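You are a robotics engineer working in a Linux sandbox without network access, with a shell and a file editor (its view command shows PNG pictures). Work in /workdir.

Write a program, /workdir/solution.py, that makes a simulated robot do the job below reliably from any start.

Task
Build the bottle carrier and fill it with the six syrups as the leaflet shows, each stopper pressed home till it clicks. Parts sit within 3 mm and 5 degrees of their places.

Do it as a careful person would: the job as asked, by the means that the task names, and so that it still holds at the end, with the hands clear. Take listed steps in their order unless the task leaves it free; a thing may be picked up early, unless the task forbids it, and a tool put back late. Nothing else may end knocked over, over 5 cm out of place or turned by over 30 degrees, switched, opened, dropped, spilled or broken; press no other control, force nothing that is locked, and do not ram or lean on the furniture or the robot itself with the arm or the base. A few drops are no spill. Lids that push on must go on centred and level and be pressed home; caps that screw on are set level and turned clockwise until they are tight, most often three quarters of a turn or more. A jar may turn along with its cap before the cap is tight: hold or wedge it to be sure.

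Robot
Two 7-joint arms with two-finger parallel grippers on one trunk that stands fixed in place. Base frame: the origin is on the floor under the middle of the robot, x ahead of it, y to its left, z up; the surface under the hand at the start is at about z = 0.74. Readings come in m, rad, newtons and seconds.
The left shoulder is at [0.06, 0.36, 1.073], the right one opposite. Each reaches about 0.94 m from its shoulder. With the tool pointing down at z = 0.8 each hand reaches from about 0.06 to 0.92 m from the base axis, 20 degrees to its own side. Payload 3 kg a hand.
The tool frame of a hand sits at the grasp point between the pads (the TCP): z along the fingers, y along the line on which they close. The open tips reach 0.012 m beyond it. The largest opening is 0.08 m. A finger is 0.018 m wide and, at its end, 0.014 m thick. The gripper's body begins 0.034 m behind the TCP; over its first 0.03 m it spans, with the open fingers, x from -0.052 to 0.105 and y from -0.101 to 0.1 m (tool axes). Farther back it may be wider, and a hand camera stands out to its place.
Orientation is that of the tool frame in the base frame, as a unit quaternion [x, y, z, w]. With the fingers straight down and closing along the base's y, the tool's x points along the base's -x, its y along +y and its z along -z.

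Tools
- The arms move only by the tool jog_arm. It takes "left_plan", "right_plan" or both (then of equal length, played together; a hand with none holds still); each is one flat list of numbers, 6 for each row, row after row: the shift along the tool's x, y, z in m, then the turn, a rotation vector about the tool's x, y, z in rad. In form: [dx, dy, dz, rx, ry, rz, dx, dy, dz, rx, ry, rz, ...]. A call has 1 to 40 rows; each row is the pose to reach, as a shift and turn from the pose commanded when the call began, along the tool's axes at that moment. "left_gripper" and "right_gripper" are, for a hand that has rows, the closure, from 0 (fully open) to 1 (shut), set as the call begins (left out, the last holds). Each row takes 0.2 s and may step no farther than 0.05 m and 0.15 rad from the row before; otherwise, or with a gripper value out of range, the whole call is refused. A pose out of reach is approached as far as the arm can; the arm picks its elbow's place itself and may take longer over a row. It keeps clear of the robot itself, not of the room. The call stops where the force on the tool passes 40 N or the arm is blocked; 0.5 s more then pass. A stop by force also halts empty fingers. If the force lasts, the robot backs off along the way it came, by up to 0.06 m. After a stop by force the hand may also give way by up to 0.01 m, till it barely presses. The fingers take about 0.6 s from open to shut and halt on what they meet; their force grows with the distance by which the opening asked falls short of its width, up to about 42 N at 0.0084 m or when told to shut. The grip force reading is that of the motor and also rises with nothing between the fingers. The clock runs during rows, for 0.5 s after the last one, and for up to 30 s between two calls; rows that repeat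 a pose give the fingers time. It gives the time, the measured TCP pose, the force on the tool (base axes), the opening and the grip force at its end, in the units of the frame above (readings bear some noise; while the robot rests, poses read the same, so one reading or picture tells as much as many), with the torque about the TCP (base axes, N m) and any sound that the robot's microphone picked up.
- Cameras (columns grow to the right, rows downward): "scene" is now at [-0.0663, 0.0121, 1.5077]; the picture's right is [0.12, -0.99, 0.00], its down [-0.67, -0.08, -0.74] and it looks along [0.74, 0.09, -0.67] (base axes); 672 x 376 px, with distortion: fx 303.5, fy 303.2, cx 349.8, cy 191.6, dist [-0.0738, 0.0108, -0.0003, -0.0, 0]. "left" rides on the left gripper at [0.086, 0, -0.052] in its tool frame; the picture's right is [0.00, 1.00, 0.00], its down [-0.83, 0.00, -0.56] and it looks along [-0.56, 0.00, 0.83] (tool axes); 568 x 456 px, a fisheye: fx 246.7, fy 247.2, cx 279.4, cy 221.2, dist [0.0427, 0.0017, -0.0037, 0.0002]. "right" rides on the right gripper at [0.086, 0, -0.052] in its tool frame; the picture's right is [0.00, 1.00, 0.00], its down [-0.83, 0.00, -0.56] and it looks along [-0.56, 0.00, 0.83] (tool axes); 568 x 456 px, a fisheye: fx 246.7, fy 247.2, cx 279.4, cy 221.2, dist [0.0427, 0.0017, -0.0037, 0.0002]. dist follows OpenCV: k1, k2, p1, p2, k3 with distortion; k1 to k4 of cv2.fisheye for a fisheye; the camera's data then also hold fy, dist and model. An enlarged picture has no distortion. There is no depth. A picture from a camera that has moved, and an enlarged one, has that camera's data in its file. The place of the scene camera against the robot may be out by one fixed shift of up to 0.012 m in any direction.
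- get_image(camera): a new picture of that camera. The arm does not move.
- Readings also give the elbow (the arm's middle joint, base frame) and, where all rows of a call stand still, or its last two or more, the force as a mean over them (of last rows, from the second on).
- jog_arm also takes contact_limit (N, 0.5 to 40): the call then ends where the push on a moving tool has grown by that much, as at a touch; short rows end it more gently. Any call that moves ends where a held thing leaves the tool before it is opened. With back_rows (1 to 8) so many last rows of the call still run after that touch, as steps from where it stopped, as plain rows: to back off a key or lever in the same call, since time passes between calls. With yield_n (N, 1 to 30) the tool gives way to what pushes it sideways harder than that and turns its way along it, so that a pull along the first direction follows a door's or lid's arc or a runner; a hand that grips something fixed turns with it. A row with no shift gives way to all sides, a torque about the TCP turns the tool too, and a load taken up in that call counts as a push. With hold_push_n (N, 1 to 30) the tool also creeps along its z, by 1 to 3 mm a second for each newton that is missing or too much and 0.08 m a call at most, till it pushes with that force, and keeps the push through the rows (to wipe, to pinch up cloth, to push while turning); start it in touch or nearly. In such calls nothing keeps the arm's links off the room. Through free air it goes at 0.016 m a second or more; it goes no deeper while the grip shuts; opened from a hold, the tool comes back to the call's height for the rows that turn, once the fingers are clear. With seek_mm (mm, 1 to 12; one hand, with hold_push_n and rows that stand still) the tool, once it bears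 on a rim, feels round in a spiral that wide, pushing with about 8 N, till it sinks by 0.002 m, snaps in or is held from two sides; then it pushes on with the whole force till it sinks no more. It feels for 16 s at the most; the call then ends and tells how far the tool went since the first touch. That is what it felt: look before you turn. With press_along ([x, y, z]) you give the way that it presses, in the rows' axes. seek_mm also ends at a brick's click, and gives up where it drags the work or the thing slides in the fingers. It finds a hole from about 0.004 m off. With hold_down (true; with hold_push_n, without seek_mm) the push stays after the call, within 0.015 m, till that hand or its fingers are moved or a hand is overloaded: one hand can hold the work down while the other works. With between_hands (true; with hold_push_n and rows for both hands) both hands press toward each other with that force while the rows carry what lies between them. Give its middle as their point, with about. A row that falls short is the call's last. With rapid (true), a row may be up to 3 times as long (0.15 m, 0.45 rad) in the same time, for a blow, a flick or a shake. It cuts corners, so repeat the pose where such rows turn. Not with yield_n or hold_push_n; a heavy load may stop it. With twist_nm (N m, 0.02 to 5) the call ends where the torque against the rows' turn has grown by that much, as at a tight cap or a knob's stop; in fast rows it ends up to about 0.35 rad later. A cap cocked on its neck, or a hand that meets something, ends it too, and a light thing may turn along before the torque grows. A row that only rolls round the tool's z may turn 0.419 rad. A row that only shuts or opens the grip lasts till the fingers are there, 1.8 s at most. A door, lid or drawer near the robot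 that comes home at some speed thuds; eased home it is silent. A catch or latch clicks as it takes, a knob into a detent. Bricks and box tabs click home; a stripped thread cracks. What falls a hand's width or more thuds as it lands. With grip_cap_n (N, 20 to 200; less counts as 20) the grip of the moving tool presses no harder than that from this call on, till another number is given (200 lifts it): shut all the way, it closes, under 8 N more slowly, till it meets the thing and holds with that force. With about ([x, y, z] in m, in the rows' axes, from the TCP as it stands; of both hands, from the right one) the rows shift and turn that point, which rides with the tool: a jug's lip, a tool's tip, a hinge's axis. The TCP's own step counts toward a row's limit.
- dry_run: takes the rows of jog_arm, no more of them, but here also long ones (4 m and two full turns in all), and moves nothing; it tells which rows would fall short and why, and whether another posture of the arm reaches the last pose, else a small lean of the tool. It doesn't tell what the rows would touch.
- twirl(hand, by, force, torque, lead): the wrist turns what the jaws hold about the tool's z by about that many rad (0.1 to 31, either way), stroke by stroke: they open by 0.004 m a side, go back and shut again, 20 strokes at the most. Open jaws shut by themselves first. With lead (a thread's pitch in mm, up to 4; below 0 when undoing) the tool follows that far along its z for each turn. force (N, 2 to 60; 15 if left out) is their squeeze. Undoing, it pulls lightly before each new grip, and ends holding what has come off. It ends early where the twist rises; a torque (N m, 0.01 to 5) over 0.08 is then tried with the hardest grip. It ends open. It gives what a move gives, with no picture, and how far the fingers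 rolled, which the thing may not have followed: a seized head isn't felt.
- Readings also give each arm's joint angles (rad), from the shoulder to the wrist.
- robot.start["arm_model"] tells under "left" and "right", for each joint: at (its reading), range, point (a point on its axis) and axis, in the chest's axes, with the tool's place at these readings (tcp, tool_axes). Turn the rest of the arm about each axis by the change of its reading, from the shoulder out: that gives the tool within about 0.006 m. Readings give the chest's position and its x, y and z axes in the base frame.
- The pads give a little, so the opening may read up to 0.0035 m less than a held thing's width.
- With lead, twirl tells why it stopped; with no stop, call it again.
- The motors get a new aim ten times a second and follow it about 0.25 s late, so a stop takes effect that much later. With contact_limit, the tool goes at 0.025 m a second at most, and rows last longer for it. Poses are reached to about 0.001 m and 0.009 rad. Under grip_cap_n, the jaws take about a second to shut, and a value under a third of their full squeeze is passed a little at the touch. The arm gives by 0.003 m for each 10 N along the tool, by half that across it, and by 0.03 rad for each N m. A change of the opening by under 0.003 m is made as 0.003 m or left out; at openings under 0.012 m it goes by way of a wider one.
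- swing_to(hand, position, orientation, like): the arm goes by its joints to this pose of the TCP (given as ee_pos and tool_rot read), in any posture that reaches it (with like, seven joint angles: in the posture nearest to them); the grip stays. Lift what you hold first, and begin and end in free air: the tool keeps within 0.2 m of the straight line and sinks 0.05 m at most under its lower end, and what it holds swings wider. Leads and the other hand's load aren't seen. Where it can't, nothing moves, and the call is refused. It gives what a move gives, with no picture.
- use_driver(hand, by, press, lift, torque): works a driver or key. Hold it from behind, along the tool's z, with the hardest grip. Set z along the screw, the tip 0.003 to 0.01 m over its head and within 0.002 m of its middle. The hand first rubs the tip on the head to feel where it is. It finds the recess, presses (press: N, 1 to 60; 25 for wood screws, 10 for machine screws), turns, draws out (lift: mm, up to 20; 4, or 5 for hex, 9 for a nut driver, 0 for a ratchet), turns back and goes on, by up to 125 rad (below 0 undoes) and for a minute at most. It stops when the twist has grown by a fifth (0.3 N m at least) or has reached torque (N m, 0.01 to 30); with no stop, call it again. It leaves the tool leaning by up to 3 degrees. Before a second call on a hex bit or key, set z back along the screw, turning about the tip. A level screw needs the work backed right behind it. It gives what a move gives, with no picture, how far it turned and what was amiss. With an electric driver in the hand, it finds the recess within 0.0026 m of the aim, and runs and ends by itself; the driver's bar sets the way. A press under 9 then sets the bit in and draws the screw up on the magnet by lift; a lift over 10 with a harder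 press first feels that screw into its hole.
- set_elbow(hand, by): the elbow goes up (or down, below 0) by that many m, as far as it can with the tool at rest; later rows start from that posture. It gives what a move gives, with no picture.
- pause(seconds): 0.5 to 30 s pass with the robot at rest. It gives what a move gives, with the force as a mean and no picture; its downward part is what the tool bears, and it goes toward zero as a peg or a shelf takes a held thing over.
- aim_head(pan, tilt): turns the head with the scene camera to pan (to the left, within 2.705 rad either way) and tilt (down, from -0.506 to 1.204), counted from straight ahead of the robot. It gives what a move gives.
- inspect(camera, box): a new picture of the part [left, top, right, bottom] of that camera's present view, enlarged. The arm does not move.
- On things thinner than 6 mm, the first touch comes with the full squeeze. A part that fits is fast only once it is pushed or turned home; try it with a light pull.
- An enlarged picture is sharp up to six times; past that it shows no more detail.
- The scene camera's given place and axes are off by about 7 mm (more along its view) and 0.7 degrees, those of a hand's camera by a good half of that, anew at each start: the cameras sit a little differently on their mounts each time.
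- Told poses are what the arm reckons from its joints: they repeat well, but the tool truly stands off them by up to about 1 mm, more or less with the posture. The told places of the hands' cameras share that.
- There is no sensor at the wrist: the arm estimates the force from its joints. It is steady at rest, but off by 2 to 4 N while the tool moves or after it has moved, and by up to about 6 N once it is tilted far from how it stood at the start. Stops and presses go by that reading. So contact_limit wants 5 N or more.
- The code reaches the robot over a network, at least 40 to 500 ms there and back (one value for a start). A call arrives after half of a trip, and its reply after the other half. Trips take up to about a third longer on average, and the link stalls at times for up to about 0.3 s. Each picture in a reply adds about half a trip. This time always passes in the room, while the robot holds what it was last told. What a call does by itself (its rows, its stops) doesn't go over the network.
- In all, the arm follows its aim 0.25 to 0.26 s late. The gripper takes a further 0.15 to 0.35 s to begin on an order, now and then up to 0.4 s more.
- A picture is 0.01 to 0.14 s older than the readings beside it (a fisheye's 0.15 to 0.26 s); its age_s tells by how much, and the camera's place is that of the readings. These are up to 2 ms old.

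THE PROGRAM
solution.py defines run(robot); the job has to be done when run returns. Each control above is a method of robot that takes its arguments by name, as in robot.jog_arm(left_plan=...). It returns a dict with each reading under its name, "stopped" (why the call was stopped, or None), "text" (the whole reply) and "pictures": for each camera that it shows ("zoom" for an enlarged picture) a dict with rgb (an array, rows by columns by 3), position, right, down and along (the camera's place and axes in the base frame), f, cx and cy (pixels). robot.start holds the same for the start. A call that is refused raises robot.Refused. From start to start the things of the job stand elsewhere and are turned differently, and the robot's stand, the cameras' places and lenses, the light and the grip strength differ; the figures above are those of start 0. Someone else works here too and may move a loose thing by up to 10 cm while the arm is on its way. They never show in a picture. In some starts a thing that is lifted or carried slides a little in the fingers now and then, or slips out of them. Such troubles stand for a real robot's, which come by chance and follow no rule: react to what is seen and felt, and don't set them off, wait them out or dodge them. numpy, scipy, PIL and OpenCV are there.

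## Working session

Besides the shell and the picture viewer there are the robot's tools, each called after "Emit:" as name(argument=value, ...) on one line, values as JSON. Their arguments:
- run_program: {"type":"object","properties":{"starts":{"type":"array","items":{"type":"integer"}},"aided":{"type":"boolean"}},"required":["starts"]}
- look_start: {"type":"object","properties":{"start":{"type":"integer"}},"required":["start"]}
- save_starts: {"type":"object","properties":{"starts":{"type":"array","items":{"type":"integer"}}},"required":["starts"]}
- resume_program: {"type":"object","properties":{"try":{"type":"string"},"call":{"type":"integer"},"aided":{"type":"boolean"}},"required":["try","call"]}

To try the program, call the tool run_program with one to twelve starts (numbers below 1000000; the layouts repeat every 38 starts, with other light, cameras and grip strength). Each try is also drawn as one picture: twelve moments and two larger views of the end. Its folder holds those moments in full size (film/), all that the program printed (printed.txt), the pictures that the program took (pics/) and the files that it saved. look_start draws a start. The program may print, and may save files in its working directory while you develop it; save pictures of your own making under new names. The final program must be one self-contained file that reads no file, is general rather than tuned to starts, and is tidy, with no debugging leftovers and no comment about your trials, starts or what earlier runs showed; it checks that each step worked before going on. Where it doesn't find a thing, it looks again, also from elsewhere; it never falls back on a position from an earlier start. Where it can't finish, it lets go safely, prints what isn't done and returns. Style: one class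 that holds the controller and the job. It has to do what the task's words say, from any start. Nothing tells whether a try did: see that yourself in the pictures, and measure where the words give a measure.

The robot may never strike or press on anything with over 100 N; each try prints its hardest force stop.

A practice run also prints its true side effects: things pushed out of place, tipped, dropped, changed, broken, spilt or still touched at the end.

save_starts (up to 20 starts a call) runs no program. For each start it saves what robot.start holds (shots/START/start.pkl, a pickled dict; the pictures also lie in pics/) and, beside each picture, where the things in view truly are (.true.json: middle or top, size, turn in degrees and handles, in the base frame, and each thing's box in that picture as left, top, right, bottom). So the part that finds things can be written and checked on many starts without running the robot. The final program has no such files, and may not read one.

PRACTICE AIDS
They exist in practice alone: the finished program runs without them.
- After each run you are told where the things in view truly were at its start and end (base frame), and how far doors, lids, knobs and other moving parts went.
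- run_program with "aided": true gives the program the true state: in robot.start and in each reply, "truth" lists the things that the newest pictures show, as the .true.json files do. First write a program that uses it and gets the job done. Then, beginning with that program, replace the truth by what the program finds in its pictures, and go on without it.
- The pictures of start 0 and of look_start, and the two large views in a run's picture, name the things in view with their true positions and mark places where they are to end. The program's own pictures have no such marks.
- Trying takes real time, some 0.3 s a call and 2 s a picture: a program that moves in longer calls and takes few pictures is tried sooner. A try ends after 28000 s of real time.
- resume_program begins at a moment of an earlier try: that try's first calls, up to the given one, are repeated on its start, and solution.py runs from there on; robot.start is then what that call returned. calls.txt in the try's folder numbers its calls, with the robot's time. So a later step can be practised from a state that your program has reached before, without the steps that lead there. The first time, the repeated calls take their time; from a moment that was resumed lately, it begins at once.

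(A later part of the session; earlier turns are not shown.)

```bash
cd /workdir && ls -la . src dev && cat build.sh && wc -l src/*.py
```

```text
.:
total 108
drwxr-xr-x  9 agent agent  4096 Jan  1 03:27 .
drwxr-xr-x 22 root  root   4096 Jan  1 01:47 ..
drwxr-xr-x  2 agent agent  4096 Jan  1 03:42 __pycache__
-rwxr-xr-x  1 agent agent   167 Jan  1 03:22 build.sh
drwxr-xr-x  2 agent agent  4096 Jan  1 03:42 dev
drwxr-xr-x  2 agent agent  4096 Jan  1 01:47 pics
drwxr-xr-x 21 agent agent  4096 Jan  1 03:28 runs
drwxr-xr-x 22 agent agent  4096 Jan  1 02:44 shots
-rw-r--r--  1 agent agent 64492 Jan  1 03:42 solution.py
drwxr-xr-x  2 agent agent  4096 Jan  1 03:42 src
drwxr-xr-x  3 agent agent  4096 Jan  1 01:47 start0

dev:
total 96
drwxr-xr-x 2 agent agent 4096 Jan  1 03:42 .
drwxr-xr-x 9 agent agent 4096 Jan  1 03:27 ..
-rw-r--r-- 1 agent agent 4279 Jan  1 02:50 base.py
-rw-r--r-- 1 agent agent  597 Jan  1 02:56 cal1.pkl
-rw-r--r-- 1 agent agent 3622 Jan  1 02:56 cal1.py
-rw-r--r-- 1 agent agent  597 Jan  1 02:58 cal2.pkl
-rw-r--r-- 1 agent agent 5172 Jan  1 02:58 cal2.py
-rw-r--r-- 1 agent agent 3915 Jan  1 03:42 dbg.py
-rw-r--r-- 1 agent agent 1095 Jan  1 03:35 det.py
-rw-r--r-- 1 agent agent 2238 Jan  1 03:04 e1.py
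-rw-r--r-- 1 agent agent 2893 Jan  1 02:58 fit0.py
-rw-r--r-- 1 agent agent  581 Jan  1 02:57 grid.py
-rw-r--r-- 1 agent agent  283 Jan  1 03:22 lib.py
-rw-r--r-- 1 agent agent 1314 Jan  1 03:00 meas.py
-rw-r--r-- 1 agent agent  727 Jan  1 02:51 mont.py
-rw-r--r-- 1 agent agent 1696 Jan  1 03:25 ov1.py
-rw-r--r-- 1 agent agent 4723 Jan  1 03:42 parts0.pkl
-rw-r--r-- 1 agent agent 1372 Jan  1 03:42 plan.py
-rw-r--r-- 1 agent agent  416 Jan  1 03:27 s1.py
-rw-r--r-- 1 agent agent 2005 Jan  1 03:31 show.py
-rw-r--r-- 1 agent agent  439 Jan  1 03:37 t.py

src:
total 88
drwxr-xr-x 2 agent agent  4096 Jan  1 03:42 .
drwxr-xr-x 9 agent agent  4096 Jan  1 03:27 ..
-rw-r--r-- 1 agent agent  6887 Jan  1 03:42 a_geometry.py
-rw-r--r-- 1 agent agent  9688 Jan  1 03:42 b_shapes.py
-rw-r--r-- 1 agent agent  8310 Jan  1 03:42 c_vision.py
-rw-r--r-- 1 agent agent  8565 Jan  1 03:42 d_search.py
-rw-r--r-- 1 agent agent  5097 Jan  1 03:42 e_grasps.py
-rw-r--r-- 1 agent agent 10037 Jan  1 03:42 f_robot.py
-rw-r--r-- 1 agent agent 10337 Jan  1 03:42 g_handling.py
-rw-r--r-- 1 agent agent  1656 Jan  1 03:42 h_job.py
#!/bin/bash
# ./build.sh [dev files...]  -> solution.py
cd /workdir && cat src/[a-z]_*.py "$@" > solution.py && python3 -m py_compile solution.py && wc -l solution.py
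  188 src/a_geometry.py
  184 src/b_shapes.py
  148 src/c_vision.py
  170 src/d_search.py
  100 src/e_grasps.py
  188 src/f_robot.py
  186 src/g_handling.py
   38 src/h_job.py
 1202 total
```

```bash
cd /workdir && cat src/a_geometry.py src/b_shapes.py
```

```text
"""Builds the bottle carrier as its leaflet shows and fills it with the six syrups.

Every part is found by matching its known outline to pictures of the hand cameras, which are
first calibrated on the fingers. Poses are 4 x 4 matrices in the base frame. The frame of a part
has its origin at the end that goes in first, and its z points back along the way in.
"""
from functools import cache
from types import SimpleNamespace as Record

import cv2
import numpy as np
from scipy.spatial.transform import Rotation

MM = 0.001
PI = np.pi
TABLE = 0.74
OPENING = 0.08
X, Y, Z = np.eye(3)
HANDS = ("left", "right")
SIDE = {"left": 1, "right": -1}
OTHER = {"left": "right", "right": "left"}
inv, norm = np.linalg.inv, np.linalg.norm


# ---------------------------------------------------------------------------------- geometry

def pose(place=(0, 0, 0), rotvec=(0, 0, 0)):
    matrix = np.eye(4)
    matrix[:3, :3] = cv2.Rodrigues(np.array(rotvec, float))[0]
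    matrix[:3, 3] = place
    return matrix


def shift(x=0.0, y=0.0, z=0.0):
    return pose((x, y, z))


def turn(axis, angle):
    return pose(rotvec=np.multiply(axis, angle))


def axes(place, z, x):
    """The pose at place whose z axis is z and whose x axis lies as near to x as it can."""
    z = unit(np.asarray(z, float))
    y = unit(np.cross(z, x))
    matrix = pose(place)
    matrix[:3, :3] = np.column_stack([np.cross(y, z), y, z])
    return matrix


def unit(vectors):
    return vectors / np.maximum(norm(vectors, axis=-1, keepdims=True), 1e-12)


def apply(matrix, points):
    return np.asarray(points) @ matrix[:3, :3].T + matrix[:3, 3]


def rotvec_of(matrix):
    return Rotation.from_matrix(matrix[:3, :3]).as_rotvec()


def heading_of(matrix):
    return np.arctan2(matrix[1, 0], matrix[0, 0])


def box_corners(low, high):
    return np.stack(np.meshgrid(*zip(low, high)), -1).reshape(-1, 3)


def raised(matrix, height):
    """The same pose, lifted to at least that height."""
    return shift(z=max(0.0, height - matrix[2, 3])) @ matrix


def tool_pose(coords):
    """Tool pose from place, lean (a level rotation vector) and twist about the upright."""
    return pose(coords[:3], (*coords[3:5], 0)) @ turn(Z, coords[5]) @ turn(Y, PI)


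def tool_coords(hand, tool):
    """Inverse of tool_pose. The twist is unwrapped so as to lie in the range of the wrist."""
    lean = unit(np.cross(-Z, tool[:3, 2])) * np.arccos(np.clip(-tool[2, 2], -1, 1))
    twist = heading_of(pose(rotvec=-lean) @ tool @ turn(Y, PI))
    middle = middle_twist(hand, tool)
    return np.r_[tool[:3, 3], lean[:2], middle + (twist - middle + PI) % (2 * PI) - PI]


def path_between(hand, start, end, step, turn_step=0.11):
    """Tool poses in equal steps after start up to end, with the wrist kept inside its range."""
    first, last = tool_coords(hand, start), tool_coords(hand, end)
    if norm(rotvec_of(inv(start) @ end)) < 0.5:
        last[5] = first[5] + (last[5] - first[5] + PI) % (2 * PI) - PI
    change = last - first
    count = np.ceil(max(norm(change[:3]) / step, (norm(change[3:5]) + abs(change[5])) / turn_step, 1))
    return [tool_pose(first + change * (i + 1) / count) for i in range(int(count))]


def wrist_offset(hand, tool):
    return apply(tool, (0, 0, -0.207)) - (0.06, 0.36 * SIDE[hand], 1.073)


def middle_twist(hand, tool):
    offset = wrist_offset(hand, tool)
    return np.arctan2(offset[1], offset[0]) - SIDE[hand] * PI / 4


def stretch(hand, tool):
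    """Distance from shoulder to wrist at this pose; the straight arm measures 0.719 m."""
    offset = wrist_offset(hand, tool)
    along = offset @ tool[:3, 2]
    return np.hypot(np.sqrt(offset @ offset - along ** 2) - 0.088, along)


# ------------------------------------------------------------------------------------ solids
# A set of solids is a pair of arrays: the inverse of each one's pose, and its three half sizes
# with a flag that makes a cylinder about z of the box.

def block(xs, ys, zs):
    low, high = np.sort([xs, ys, zs], axis=1).T * MM
    return pose(-(low + high) / 2)[None], np.r_[(high - low) / 2, 0][None]


def cylinder(radius, zs):
    frames, sizes = block((-radius, radius), (-radius, radius), zs)
    return frames, sizes + (0, 0, 0, 1)


def union(*solids):
    return tuple(np.concatenate(arrays) for arrays in zip(*solids))


def placed(solids, matrix):
    return solids[0] @ inv(matrix), solids[1]


def local_points(solids, points):
    return points @ solids[0][:, :3, :3].transpose(0, 2, 1) + solids[0][:, None, :3, 3]


def distance_to(solids, points):
    """Signed distance of each point from the nearest solid."""
    local, sizes = local_points(solids, points), solids[1][:, None]
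    outside = np.abs(local) - sizes[..., :3]
    radial = norm(local[..., :2], axis=2) - sizes[..., 0]
    is_round = sizes[..., 3] > 0
    outside[..., 0] = np.where(is_round, radial, outside[..., 0])
    outside[..., 1] = np.where(is_round, -1.0, outside[..., 1])
    return (norm(np.maximum(outside, 0), axis=2) + np.minimum(outside.max(2), 0)).min(0)


def clearance(solids, points, horizon=0.05):
    """Least distance between the points and the solids, counted up to the horizon."""
    middles = inv(solids[0])[:, :3, 3]
    reach = (np.abs(solids[0][:, :3, :3]) * solids[1][:, :3, None]).sum(1) + horizon
    near = ((middles - reach < points.max(0)) & (middles + reach > points.min(0))).all(1)
    return min(horizon, distance_to([array[near] for array in solids], points).min()) if near.any() else horizon


def hidden_by(solids, points, eye):
    """Which points have a solid between them and the eye."""
    start = local_points(solids, points)
    ray = local_points(solids, eye[None]) - start
    ray[np.abs(ray) < 1e-9] = 1e-9
    half = solids[1][:, None, :3] - 0.4 * MM
    near, far = (-np.sign(ray) * half - start) / ray, (np.sign(ray) * half - start) / ray
    square = (ray[..., :2] ** 2).sum(2)
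    closest = -(start[..., :2] * ray[..., :2]).sum(2) / square
    inside = closest ** 2 - ((start[..., :2] ** 2).sum(2) - half[..., 0] ** 2) / square
    chord = np.sign(inside) * np.sqrt(np.abs(inside))
    is_round = solids[1][:, None, 3] > 0
    near = np.maximum(near[..., 2], np.where(is_round, closest - chord, near[..., :2].max(2)))
    far = np.minimum(far[..., 2], np.where(is_round, closest + chord, far[..., :2].min(2)))
    return ((far > np.maximum(near, 0)) & (near < 1)).any(0)


def surface_points(solids, spacing=15 * MM):
    points = []
    for frame, size in zip(*solids):
        steps = [np.linspace(-1, 1, int(np.ceil(2 * half / spacing)) + 1) for half in size[:3]]
        grid = np.stack(np.meshgrid(*steps), -1).reshape(-1, 3)
        grid = grid[np.abs(grid).max(1) == 1]
        if size[3]:
            grid[:, :2] = unit(grid[:, :2]) * np.abs(grid[:, :2]).max(1, keepdims=True)
        points.append(apply(inv(frame), grid * size[:3]))
    return np.vstack(points)


# ------------------------------------------------------------------------------------ shapes
# Edges are arrays of samples, each with a point, a tangent and the normals of its two faces.
# Sizes are given in mm.

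def line(start, end, first, second, spacing=4.0):
    start, end = np.array(start, float), np.array(end, float)
    count = max(1, round(norm(end - start) / spacing))
    points = start + np.outer((np.arange(count) + 0.5) / count, end - start)
    return np.array([[p * MM, unit(end - start), first, second] for p in points], float)


def circle(radius, z, first, second, count=32):
    """A round edge about the z axis; first and second are normals as (outward, along z)."""
    angles = (np.arange(count) + 0.5) * 2 * PI / count
    out = np.column_stack([np.cos(angles), np.sin(angles), 0 * angles])
    return np.stack([(out * radius + Z * z) * MM, np.cross(Z, out),
                     out * first[0] + Z * first[1], out * second[0] + Z * second[1]], 1)


def moved(edges, matrix):
    result = edges @ matrix[:3, :3].T
    result[:, 0] += matrix[:3, 3]
    return result


def prism(section, ys, ends=True, spacing=4.0):
    """Edges of a section, given anticlockwise in x and z, that is drawn out along y."""
    corners = np.array([(x, 0, z) for x, z in section], float)
    following = np.roll(corners, -1, 0)
    normals = unit(np.cross(Y, following - corners))
    edges = []
    for i, (corner, after, normal) in enumerate(zip(corners, following, normals)):
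        if normals[i - 1] @ (after - corner) < 0:
            edges.append(line(corner + Y * ys[0], corner + Y * ys[1], normals[i - 1], normal,
                              min(spacing, (ys[1] - ys[0]) / 3)))
        for y, face in zip(ys, (-Y, Y)) if ends else ():
            edges.append(line(corner + Y * y, after + Y * y, face, normal, spacing))
    return np.vstack(edges)


def rims(profile):
    """The convex round edges of a solid whose profile is a list of (radius, z)."""
    steps = unit(np.diff(profile, axis=0))
    normals = steps[:, ::-1] * (1, -1)
    return np.vstack([circle(*profile[i], normals[i - 1], normals[i])
                      for i in range(1, len(steps)) if normals[i - 1] @ steps[i] < 0])


def limbs(profile, eye):
    """The edges at which the sides of a round solid turn away from the eye."""
    edges, eye = [np.empty((0, 4, 3))], eye / MM
    toward, distance = np.arctan2(eye[1], eye[0]), np.hypot(eye[0], eye[1])
    for (r0, z0), (r1, z1) in zip(profile, profile[1:]):
        if z1 - z0 < 2:
            continue
        cosine = (r0 + (r1 - r0) / (z1 - z0) * (eye[2] - z0)) / max(distance, 1e-9)
        for sign in (-1, 1) if abs(cosine) < 1 else ():
            angle = toward + sign * np.arccos(cosine)
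            out = np.array([np.cos(angle), np.sin(angle), 0])
            start, end = out * r0 + Z * z0, out * r1 + Z * z1
            sight = unit(eye - start)
            edges.append(line(start, end, sight, -sight, np.clip((z1 - z0) / 12, 1.2, 5)))
    return np.vstack(edges)


def shape(solids, edges=None, profile=None, creases=True):
    edges = rims(profile) if edges is None else edges
    low, high = np.sort(edges[:, 0], axis=0)[[0, -1]]
    frame, size = max(zip(*solids), key=lambda solid: solid[1][:3].prod())
    core = np.random.default_rng(0).uniform(-1, 1, (40, 3)) * np.where(size[:3] > 0.03, 0.93, 0.55) * size[:3]
    return Record(solids=solids, edges=edges, profile=profile, creases=creases, corners=box_corners(low, high),
                  middle=(low + high) / 2, points=surface_points(solids, 12 * MM), core=apply(inv(frame), core))


def crate_shape():
    def wall(x0, x1, bevel):
        return [(x0, 0), (x1, 0), (x1, 60 - bevel), (x1 - bevel, 60), (x0 + bevel, 60), (x0, 60 - bevel)]

    def above(edges, height):
        return edges[edges[:, 0, 2] > height * MM]

    side = moved(prism(wall(61, 69, 1.2), (-116, 116), False), turn(Z, PI / 2))
    half = np.vstack([
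        side[(side[:, 0, 2] > 0.05) | (side[:, 0, 1] > 0.065)],
        above(prism(wall(93.4, 97.4, 1.2), (-59, 59), False), 50),
        above(moved(prism(wall(25.4, 60, 1.2), (-109, -99), False, 2), turn(Z, PI / 2)), 50),
        above(moved(prism(wall(-60, -25.4, 1.2), (-109, -99), False, 2), turn(Z, PI / 2)), 50),
        line((110.2, -24, 60), (110.2, 24, 60), -X, Z, 3),
        line((118, -60, 60), (118, 60, 60), X, Z, 3), line((118, -67, 0), (118, 67, 0), X, -Z),
        line((118, 69, 2), (118, 69, 57), X, Y), line((118, -69, 2), (118, -69, 57), X, -Y),
        moved(circle(4.5, 118, (0, 1), (0, -1), 20), pose(Z * 0.038, Y * PI / 2))])
    solids = union(block((-118, 118), (61, 69), (0, 59)), block((93.4, 97.4), (-61, 61), (0, 59)),
                   block((110.2, 118), (-61, 61), (0, 60)), block((97, 111), (25.4, 61), (0, 59)),
                   block((97, 111), (-25.4, -61), (0, 59)))
    return shape(union(solids, placed(solids, turn(Z, PI)), block((-118, 118), (-69, 69), (0, 8))),
                 np.vstack([half, moved(half, turn(Z, PI))]), creases=False)


def divider_shape(half, top_slots, bottom_slots):
    bottom = [(x + dx, z) for x in bottom_slots for dx, z in
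              ((-5.4, 0), (-3.4, 2), (-3.4, 36), (3.4, 36), (3.4, 2), (5.4, 0))]
    top = [(x + dx, z) for x in top_slots for dx, z in
           ((5.4, 72), (3.4, 70), (3.4, 36), (-3.4, 36), (-3.4, 70), (-5.4, 72))]
    section = [(-half, 0), *bottom, (half, 0), (half, 58), (half - 4, 68), (half - 14, 72), *top,
               (14 - half, 72), (4 - half, 68), (-half, 58)]
    solids = union(block((-half, half), (-3, 3), (0, 58)), block((10 - half, half - 10), (-3, 3), (0, 70.5)))
    return shape(solids, prism(section, (-3, 3)))


def post_shape():
    edges = [prism([(-6, 0), (6, 0), (6, 240), (-6, 240)], (-25, 25), spacing=5.0)]
    for radius, height, count in ((4.7, 30, 20), (8.7, 218, 32)):
        for sign in (-1, 1):
            hole = circle(radius, 6, (0, 1), (-1, 0), count)
            edges.append(moved(hole, shift(z=height * MM) @ turn(Y, sign * PI / 2)))
    return shape(block((-6, 6), (-25, 25), (0, 240)), np.vstack(edges))


def bottle_shape():
    profile = [(0, 0), (24, 0), (27, 4), (27, 98), (23, 114), (13, 129), (13, 165), (0, 165)]
    edges = np.vstack([circle(13, 165, (0, 1), (1, 0), 48), circle(10.3, 165, (0, 1), (-1, 0), 32),
                       circle(27, 4, (1, 0), (0.8, -0.6))])
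    return shape(union(cylinder(27, (0, 105)), cylinder(20, (105, 122)), cylinder(13, (122, 164))), edges, profile)


def tray_shape():
    outline = [(-170, 0), (170, 0), (170, 12), (-170, 12)]
    edges = np.vstack([prism(outline, (-125, 125), False, 8),
                       moved(prism([(x * 145 / 170, z) for x, z in outline], (-150, 150), False, 8), turn(Z, PI / 2))])
    rim = union(block((-170, 170), (141, 145), (0, 12)), block((166, 170), (-145, 145), (0, 12)))
    solids = union(rim, placed(rim, turn(Z, PI)), block((-170, 170), (-145, 145), (0, 4)))
    return shape(solids, edges[edges[:, 0, 2] > 0], creases=True)


def finger_shape(gap):
    """The edges of both fingers that their camera sees, in the tool frame."""
    corners = np.array([
        (7.93, -0.21, 9.76), (7.98, 9.75, 9.91), (8.74, 9.4, -5.9), (8.71, -0.21, -5.82), (-8.73, 0, -5.85),
        (-8.81, 7.87, -6), (8.58, 8.22, -6.32), (9.91, 17.52, -22.47), (8.26, 14.4, 9.67), (8.13, 14.6, -6.19),
        (8.45, 15.74, -6.09), (9.96, 25.41, -22.76), (10.01, 25.39, -30.06), (-9.47, 8.46, -6.75),
        (-10.68, 16.17, -20.06)]) + Y * gap / 2 / MM
    pairs = ((0, 1), (1, 2), (2, 3), (4, 5), (1, 8), (8, 9), (10, 11), (11, 12), (6, 7), (13, 14))
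    edges = np.vstack([line(0.88 * corners[a] + 0.12 * corners[b], 0.12 * corners[a] + 0.88 * corners[b], X, -X, 0.9)
                       for a, b in pairs])
    return shape(block((0, 0), (0, 0), (90, 90)), np.vstack([edges, edges * (1, -1, 1)]))


def finger_solids(gap):
    inner = gap / 2 / MM
    finger = union(block((-9, 9), (inner, inner + 14.6), (-6, 12)),
                   block((-10, 10), (inner + 8, inner + 21), (-15, -6)),
                   block((-10.5, 10.5), (inner + 11, inner + 26), (-35, -15)))
    return union(finger, placed(finger, turn(Z, PI)))


def finger_points(gap):
    finger = ONE_FINGER + Y * gap / 2
    return np.vstack([finger, -finger * (1, 1, -1)])


ONE_FINGER = surface_points(tuple(array[:3] for array in finger_solids(0)), 6 * MM)
TABLE_TOP = block((400, 1400), (-1000, 1000), (600, TABLE / MM))
HAND_BODY = union(block((-21, 21), (-101, 101), (-105, -35)), block((-52, -21), (-22, 22), (-90, -45)))
CAMERA_BODY = union(placed(block((-15, 15), (-17, 17), (-12, 14)), pose((0.088, 0, -0.055), Y * -0.6)),
                    block((20, 80), (-8, 8), (-105, -60)))
WRIST = union(cylinder(48, (-160, -105)), cylinder(85, (-290, -160)))
HAND_POINTS = np.vstack([surface_points(union(HAND_BODY, CAMERA_BODY), 12 * MM), surface_points(WRIST, 25 * MM)])
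CAMERA_MOUNT = axes((0.086, 0, -0.052), (-0.5622, 0, 0.8271), Y)

SHAPES = {
    "crate": crate_shape(),
    "tray": tray_shape(),
    "long divider": divider_shape(92.5, (32, -32), ()),
    "short divider": divider_shape(60.5, (), (0,)),
    "post": post_shape(),
    "rod": shape(cylinder(7.6, (0.5, 249.5)), profile=[(0, 0), (6, 0), (8, 2), (8, 248), (6, 250), (0, 250)]),
    "bottle": bottle_shape(),
    "stopper": shape(union(cylinder(8.6, (1, 15)), cylinder(13.4, (15.5, 28.5))), profile=[
        (0, 0), (7.5, 0), (9, 2), (9, 15), (12.7, 15), (14, 16.3), (14, 27.7), (12.7, 29), (0, 29)]),
    "peg": shape(union(cylinder(3.6, (1, 20)), cylinder(8.4, (20.5, 47.5))), profile=[
        (0, 0), (2.5, 0), (4, 3), (4, 20), (7.5, 20), (9, 21.5), (9, 46.5), (7.5, 48), (0, 48)]),
}
```

```bash
cd /workdir && cat src/c_vision.py src/d_search.py
```

```text
# ------------------------------------------------------------------------------------ vision

BINS = 8


def project(view, points):
    local = apply(inv(view.camera), points)
    return view.f * local[..., :2] / np.maximum(local[..., 2:], 1e-3) + view.centre


def sample(image, pixels):
    pixels = pixels.astype(np.float32)
    return cv2.remap(image, pixels[..., 0], pixels[..., 1], cv2.INTER_LINEAR, borderMode=cv2.BORDER_REPLICATE)


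def direction_bins(normals):
    return np.round(np.arctan2(normals[..., 1], normals[..., 0]) * BINS / PI).astype(int) % BINS


def gradients(image):
    """Slopes across and down in the most telling colour, and a mask for each edge direction."""
    across, down = (cv2.Sobel(image, cv2.CV_32F, *order) for order in ((1, 0), (0, 1)))
    best = (across ** 2 + down ** 2).argmax(2)[..., None]
    across, down = (np.take_along_axis(slope, best, 2)[..., 0] for slope in (across, down))
    angle = np.arctan2(down, across) * BINS / PI % BINS
    return across, down, [np.abs(np.abs(angle - i) - BINS / 2) > BINS / 2 - 0.9 for i in range(BINS)]


def edge_distances(image, least):
    """For each direction, how far every pixel is from an edge of that direction."""
    across, down, masks = gradients(image)
    edges = cv2.Canny((8 * across).astype(np.int16), (8 * down).astype(np.int16),
                      32 * least, 56 * least, L2gradient=True) > 0
    return np.array([cv2.distanceTransform((~(edges & mask)).astype(np.uint8), cv2.DIST_L2, 3) for mask in masks])


def make_view(picture, camera, hands, gains=1.0):
    """An enlarged picture with its camera's pose; hands are the solids that may block the sight."""
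    image = cv2.GaussianBlur((picture["rgb"] * gains).astype(np.float32), (0, 0), 0.9)
    grain = np.percentile(np.abs(image[2:] - image[:-2]).max(2), 35)
    least = max(2.2, 3.0 * grain)
    return Record(image=image, camera=camera, f=picture["f"], hands=hands, least=least,
                  centre=np.array([picture["cx"], picture["cy"]]), distances=edge_distances(image, least))


def fisheye_box(lens, camera, points, margin):
    """The box in the picture of a hand camera that holds the points."""
    local = apply(inv(camera), points)
    angle = np.minimum(np.arctan2(norm(local[:, :2], axis=1), local[:, 2]), 0.95)
    radius = angle * np.polyval([*lens["dist"][::-1], 1], angle ** 2)
    pixels = lens["f"] * radius[:, None] * unit(local[:, :2]) + (lens["cx"], lens["cy"])
    size = np.array(lens["rgb"].shape[1::-1])
    low = np.clip(pixels.min(0) - margin, 0, size - 40)
    return [int(value) for value in (*low, *np.clip(pixels.max(0) + margin, low + 40, size))]


def visible_edges(model, where, view, others):
    """Points of the model's edges that the view shows, their pixels, and the edges' normals there."""
    eye = apply(inv(where), view.camera[:3, 3])
    edges = model.edges if model.profile is None else np.vstack([model.edges, limbs(model.profile, eye)])
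    facing = (edges[:, 2:] * unit(eye - edges[:, :1])).sum(2)
    edges = moved(edges[(facing.max(1) > 0.02) & (model.creases | (facing.min(1) < 0.02))], where)
    pixels = project(view, edges[:, 0])
    along = project(view, edges[:, 0] + edges[:, 1] * MM) - pixels
    scale = view.f * MM / norm(edges[:, 0] - view.camera[:3, 3], axis=1)
    keep = (pixels > 4).all(1) & (pixels < np.array(view.image.shape[1::-1]) - 5).all(1)
    keep &= norm(along, axis=1) > 0.15 * scale
    keep &= ~hidden_by(union(placed(model.solids, where), view.hands, *others), edges[:, 0], view.camera[:3, 3])
    return edges[keep, 0], pixels[keep], unit(along[keep])[:, ::-1] * (1, -1)


def pixel_slopes(view, points, pivot):
    """How the pixels of points move with a shift along, and a turn about, each axis of pivot."""
    arms = points - pivot[:3, 3]
    motions = [np.broadcast_to(axis, arms.shape) for axis in pivot[:3, :3].T]
    motions += [np.cross(axis, arms) for axis in pivot[:3, :3].T]
    return (project(view, points + 1e-5 * np.array(motions)) - project(view, points)).transpose(1, 2, 0) / 1e-5


def nearest_edges(view, pixels, normals, reach):
    """Offset along each normal of the best edge within reach pixels, and that edge's strength."""
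    steps = np.arange(-reach - 1.5, reach + 1.6, 0.5)
    track = pixels[:, None] + steps[:, None] * normals[:, None]
    sideways = (normals[:, ::-1] * (1, -1))[:, None]
    colours = sum(sample(view.image, track + k * sideways) for k in (-1.5, 0, 1.5)) / 3
    slope = norm(colours[:, 4:] - colours[:, :-4], axis=2)
    before, at, after, steps = slope[:, :-2], slope[:, 1:-1], slope[:, 2:], steps[3:-3]
    peaks = np.where((at >= before) & (at > after), at, 0)
    best = np.arange(len(pixels)), (np.sqrt(peaks) * np.exp(-0.7 * (steps / reach) ** 2)).argmax(1)
    bend = np.minimum(before[best] - 2 * at[best] + after[best], -1e-6)
    return steps[best[1]] + np.clip(0.25 * (before[best] - after[best]) / bend, -0.25, 0.25), peaks[best]


def coarse_step(sights, pivot, spread):
    """Annealed random search for the motion that lays the most model edges on picture edges."""
    slopes = [pixel_slopes(view, points, pivot) * spread for view, points, _, _ in sights]
    across = np.vstack([np.einsum("nij,ni->nj", slope, sight[3]) for slope, sight in zip(slopes, sights)])
    information = across.T @ across / len(across)
    random = np.random.default_rng(0)
    trials = random.normal(size=(1200, 6)) * random.uniform(0.3, 1.3, (1200, 1))
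    trials[0] = 0
    for width in np.geomspace(max(2.5, 0.25 * np.sqrt(np.trace(information))), 1.5, 6):
        score = -0.004 * len(across) * (trials ** 2).sum(1)
        for (view, _, pixels, normals), slope in zip(sights, slopes):
            spots = (pixels + 0.5 + (trials @ slope.reshape(-1, 6).T).reshape(len(trials), -1, 2)).astype(int)
            spots = np.clip(spots, 0, np.array(view.image.shape[1::-1]) - 1)
            gaps = view.distances[direction_bins(normals), spots[..., 1], spots[..., 0]]
            score += (1 / (1 + (gaps / width) ** 2)).sum(1)
        best = trials[np.argsort(-score)[:25]]
        scatter = np.linalg.cholesky(inv(information / width ** 2 + 1.5 * np.eye(6)))
        noise = random.normal(size=(500, 6)) @ scatter.T * random.uniform(0.1, 0.8, (500, 1))
        trials = np.vstack([best, np.repeat(best, 20, 0) + noise])
    return best[0] * spread


def fit(model, guess, views, spread, pivot=None, others=(), search=True):
    """Pose of the model that suits the views, and the share of its visible edges that was found.

    spread tells how far the guess may be out along and about the axes of pivot, which is by
    default a level frame at the middle of the model.
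    """
    pivot = pose(apply(guess, model.middle)) if pivot is None else pivot
    spread, motion, where, share = np.array(spread, float), np.zeros(6), guess, 0.0
    for reach in ((None,) if search else ()) + (4, 3, 2, 2):
        sights = [(view, *visible_edges(model, where, view, others)) for view in views]
        sights = [sight for sight in sights if len(sight[1])]
        if sum(len(sight[1]) for sight in sights) < 12:
            return where, 0.0
        if reach is None:
            motion = coarse_step(sights, pivot, spread)
        else:
            frame = pivot @ pose(motion[:3])
            slopes = np.vstack([np.einsum("nij,ni->nj", pixel_slopes(view, points, frame), normals)
                                for view, points, _, normals in sights]) * spread
            offsets, strengths = np.hstack([np.array(nearest_edges(view, pixels, normals, reach)) / [[1], [view.least]]
                                            for view, _, pixels, normals in sights])
            trust = np.clip((strengths - 1) / 3, 0, 1) * min(1.0, 60 / len(offsets)) / 0.5 ** 2
            step = np.zeros(6)
            for _ in range(4):
                weights = trust / (1 + ((offsets - slopes @ step) / (0.35 * reach)) ** 2) ** 2
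                step = np.linalg.solve(slopes.T * weights @ slopes + np.eye(6),
                                       slopes.T * weights @ offsets - motion / spread)
            motion = motion + step * spread
            share = np.mean((np.abs(offsets - slopes @ step) < 1.2) & (strengths > 1.3))
        where = pivot @ pose(motion[:3], motion[3:]) @ inv(pivot) @ guess
    return where, share


# ------------------------------------------------------------------------------------ search

CELL, LAYER, BORDER, OUTLINE = 1.5 * MM, 4 * MM, 150, 64
GRID = np.stack(np.meshgrid(np.arange(0.5, 1.02, CELL), np.arange(-0.66, 0.74, CELL)), -1)
WOOD = (190, 148, 88)
# Ranges of hue (degrees), saturation and brightness after the white balance.
COLOURS = {
    "teal": ((95, 210), (0.08, 1), (0, 9)), "grey": ((-60, 300), (0, 0.36), (0, 9)),
    "light wood": ((28, 52), (0.28, 0.75), (0.15, 9)), "dark wood": ((8, 32), (0.3, 0.85), (0, 0.62)),
    "raspberry": ((-30, 25), (0.45, 1), (0, 9)), "quince": ((28, 52), (0.55, 1), (0, 9)),
    "mint": ((55, 130), (0.3, 1), (0, 9)),
}
SYRUPS = ("mint", "quince", "raspberry")


def standing(height, sweep):
    return [(shift(z=TABLE + height * MM), sweep)]


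def lying(kind, heights, sweep, tilt=(0, 0, 0)):
    return [(pose((0, 0, TABLE + height * MM), tilt) @ turn(Y, PI / 2) @ pose(-SHAPES[kind].middle), sweep)
            for height in heights]


def sort(count, colours, rests, lean):
    return Record(count=count, colours=colours, rests=rests, lean=lean)


# How many there are of each kind, their colours, the ways in which they rest with the angle
# through which each has to be tried, and how far they may lean from those.
KINDS = {
    "crate": sort(1, ["teal"], standing(0, PI), 0.003),
    "tray": sort(2, ["grey"], standing(-2, PI), 0.002),
    "long divider": sort(1, ["light wood"], standing(4, PI), 0.03),
    "short divider": sort(2, ["light wood"], standing(4, PI), 0.03),
    "post": sort(2, ["light wood"], lying("post", (7, 22), PI) + lying("post", (18,), 2 * PI, X * 0.28)
                 + lying("post", (18,), 2 * PI, Y * 0.08), 0.12),
    "rod": sort(1, ["dark wood"], lying("rod", (10, 24), PI), 0.03),
    "bottle": sort(6, SYRUPS, standing(4, 0), 0.005),
    "stopper": sort(6, ["dark wood"], standing(4, 0), 0.03),
    "peg": sort(2, ["dark wood"], lying("peg", (11, 21), 2 * PI), 0.04),
}


def white_balance(views):
    """Gains that give the table's wood a standard colour."""
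    colours = np.vstack([view.image[::4, ::4].reshape(-1, 3) for view in views])
    red, green, blue = (colours + 1).T
    wood = colours[(blue < 0.85 * green) & (green < 1.1 * red) & (green > 0.6 * red)]
    return WOOD / np.median(wood, axis=0)


def colour_masks(image):
    tones = cv2.cvtColor(image / 255, cv2.COLOR_RGB2HSV)
    tones[..., 0] -= 360 * (tones[..., 0] > 300)
    return {name: cv2.inRange(tones, *np.transpose(ranges).astype(float)) > 0 for name, ranges in COLOURS.items()}


def colour_of(kind, where, views, others):
    """The colour of its kind that the part shows most, and on what share of what is in sight."""
    points, pixels = apply(where, SHAPES[kind].core), [np.zeros((1, 3), np.float32)]
    for view in views:
        spots = project(view, points)
        seen = ((spots > 0) & (spots < view.image.shape[1::-1])).all(1)
        seen &= ~hidden_by(union(view.hands, *others), points, view.camera[:3, 3])
        pixels.append(sample(view.image, spots[None])[0, seen])
    masks = colour_masks(np.vstack(pixels)[None])
    return max(((name, masks[name].mean()) for name in KINDS[kind].colours), key=lambda item: item[1])


def evidence(views, height):
    """How strongly the views show edges of each direction, then each colour, in a level plane."""
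    total = np.zeros((BINS + len(COLOURS), *GRID.shape[:2]), np.float32)
    weights = np.full(GRID.shape[:2], 0.3, np.float32)
    for view in views:
        aside = GRID[:, :1, 1] - view.camera[1, 3]
        rows = slice(*np.flatnonzero(np.abs(aside) < 0.75 * (view.camera[2, 3] - height) + 0.05)[[0, -1]])
        pixels = project(view, np.dstack([GRID[rows], np.full(GRID[rows].shape[:2], height)]))
        inside = ((pixels > 3) & (pixels < np.array(view.image.shape[1::-1]) - 4)).all(2)
        weight = (inside / (1 + (aside[rows] / 0.2) ** 2)).astype(np.float32)
        image = sample(view.image, pixels)
        across, down, masks = gradients(image)
        contrast = (across ** 2 + down ** 2) / (cv2.blur(image[..., 1], (9, 9)) + 40) ** 2
        edges = [cv2.dilate(contrast / (contrast + 0.08) * mask, np.ones((3, 3))) for mask in masks]
        total[:, rows] += weight * np.array([*edges, *colour_masks(image).values()])
        weights[rows] += weight
    return np.pad((255 * total / weights).astype(np.uint8), ((0, 0), (BORDER, BORDER), (BORDER, BORDER)))


def outline(model, rest):
    """Points and level normals of the edges that a resting model shows from straight above."""
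    above = Record(camera=axes((0, 0, 4), -Z, X), f=3200, centre=np.array([500, 500]),
                   image=np.empty((1000, 1000, 0)), hands=TABLE_TOP)
    points, _, normals = visible_edges(model, rest, above, ())
    chosen = np.linspace(0, len(points) - 1, OUTLINE).astype(int)
    return points[chosen], normals[chosen] * (1, -1)


def likely_poses(kind, layer, count):
    """The poses on the table at which the views suit a part of that kind most, best first."""
    model, size, poses = SHAPES[kind], GRID.shape[:2], []
    best, choice = np.zeros(size, np.uint16), np.zeros(size, np.uint16)
    colours = [BINS + list(COLOURS).index(name) for name in KINDS[kind].colours]
    for rest, sweep in KINDS[kind].rests:
        points, normals = outline(model, rest)
        core = apply(rest, model.core[:OUTLINE // 3])
        paint = layer(round(core[:, 2].mean() / LAYER))[colours].max(0)
        layers = [layer(round(z / LAYER)) for z in points[:, 2]]
        steps = max(1, int(sweep * norm(points[:, :2], axis=1).max() / 0.0045))
        for spin in (turn(Z, sweep * i / steps) for i in range(steps)):
            maps = [edges[i] for edges, i in zip(layers, direction_bins(normals @ spin[:2, :2].T))] + [paint] * len(core)
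            score = np.zeros(size, np.uint16)
            for found, (x, y, _) in zip(maps, np.round(apply(spin, [*points, *core]) / CELL).astype(int) + BORDER):
                score += found[y:y + size[0], x:x + size[1]]
            choice[score > best] = len(poses)
            best = np.maximum(best, score)
            poses.append(spin @ rest)
    peaks = np.argwhere(best >= np.maximum(cv2.dilate(best, np.ones((11, 11))), 0.3 * 255 * OUTLINE))
    peaks = sorted(map(tuple, peaks), key=best.__getitem__, reverse=True)[:count]
    return [(best[peak] / 255 / 85, shift(*GRID[peak]) @ poses[choice[peak]]) for peak in peaks]


def end_for_end(kind):
    return pose(2 * SHAPES[kind].middle, X * PI)


def solids_of(parts):
    return [placed(SHAPES[part.kind].solids, part.pose) for part in parts]


def middle_of(part):
    return apply(part.pose, SHAPES[part.kind].middle)


def overlap(part, other):
    if (part.kind == "tray") != (other.kind == "tray"):
        return False
    inset = apply(part.pose, SHAPES[part.kind].points)
    inset += 0.1 * (middle_of(part) - inset)
    return np.mean(distance_to(solids_of([other])[0], inset) < 0.5 * MM) > 0.12


def measure(kind, guess, views, others, play):
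    """The part that suits the views best near the guess, with a score of at most 1."""
    model, lean = SHAPES[kind], KINDS[kind].lean
    spin = play / norm(model.corners[0] - model.middle) * (KINDS[kind].rests[0][1] > 0)
    where, share = fit(model, guess, views, (play, play, 0.001 + lean / 20, lean, lean, spin + 1e-4), others=others)
    colour, coloured = colour_of(kind, where, views, others)
    return Record(kind=kind, pose=where, colour=colour, score=share * min(1.0, coloured / 0.8))


def find_parts(views, known):
    """All parts that the views show besides the known ones."""
    layer, parts = cache(lambda level: evidence(views, level * LAYER)), list(known)
    for kind, about in KINDS.items():
        missing = about.count - sum(part.kind == kind for part in parts)
        others, found = solids_of(part for part in parts if part.kind != "tray"), []
        for match, guess in likely_poses(kind, layer, 2 * missing + 6) if missing else ():
            near = [view for view in views if abs(view.camera[1, 3] - guess[1, 3]) < 0.36]
            for variant in (np.eye(4), end_for_end(kind))[:1 + (kind == "post")]:
                part = measure(kind, guess @ variant, near, others, 3 * MM)
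                part.score = match * np.sqrt(part.score)
                found.append(part)
        for part in sorted(found, key=lambda part: -part.score):
            if missing and part.score > 0.42 and not any(overlap(part, other) for other in parts):
                parts.append(part)
                missing -= 1
    return parts[len(known):]
```

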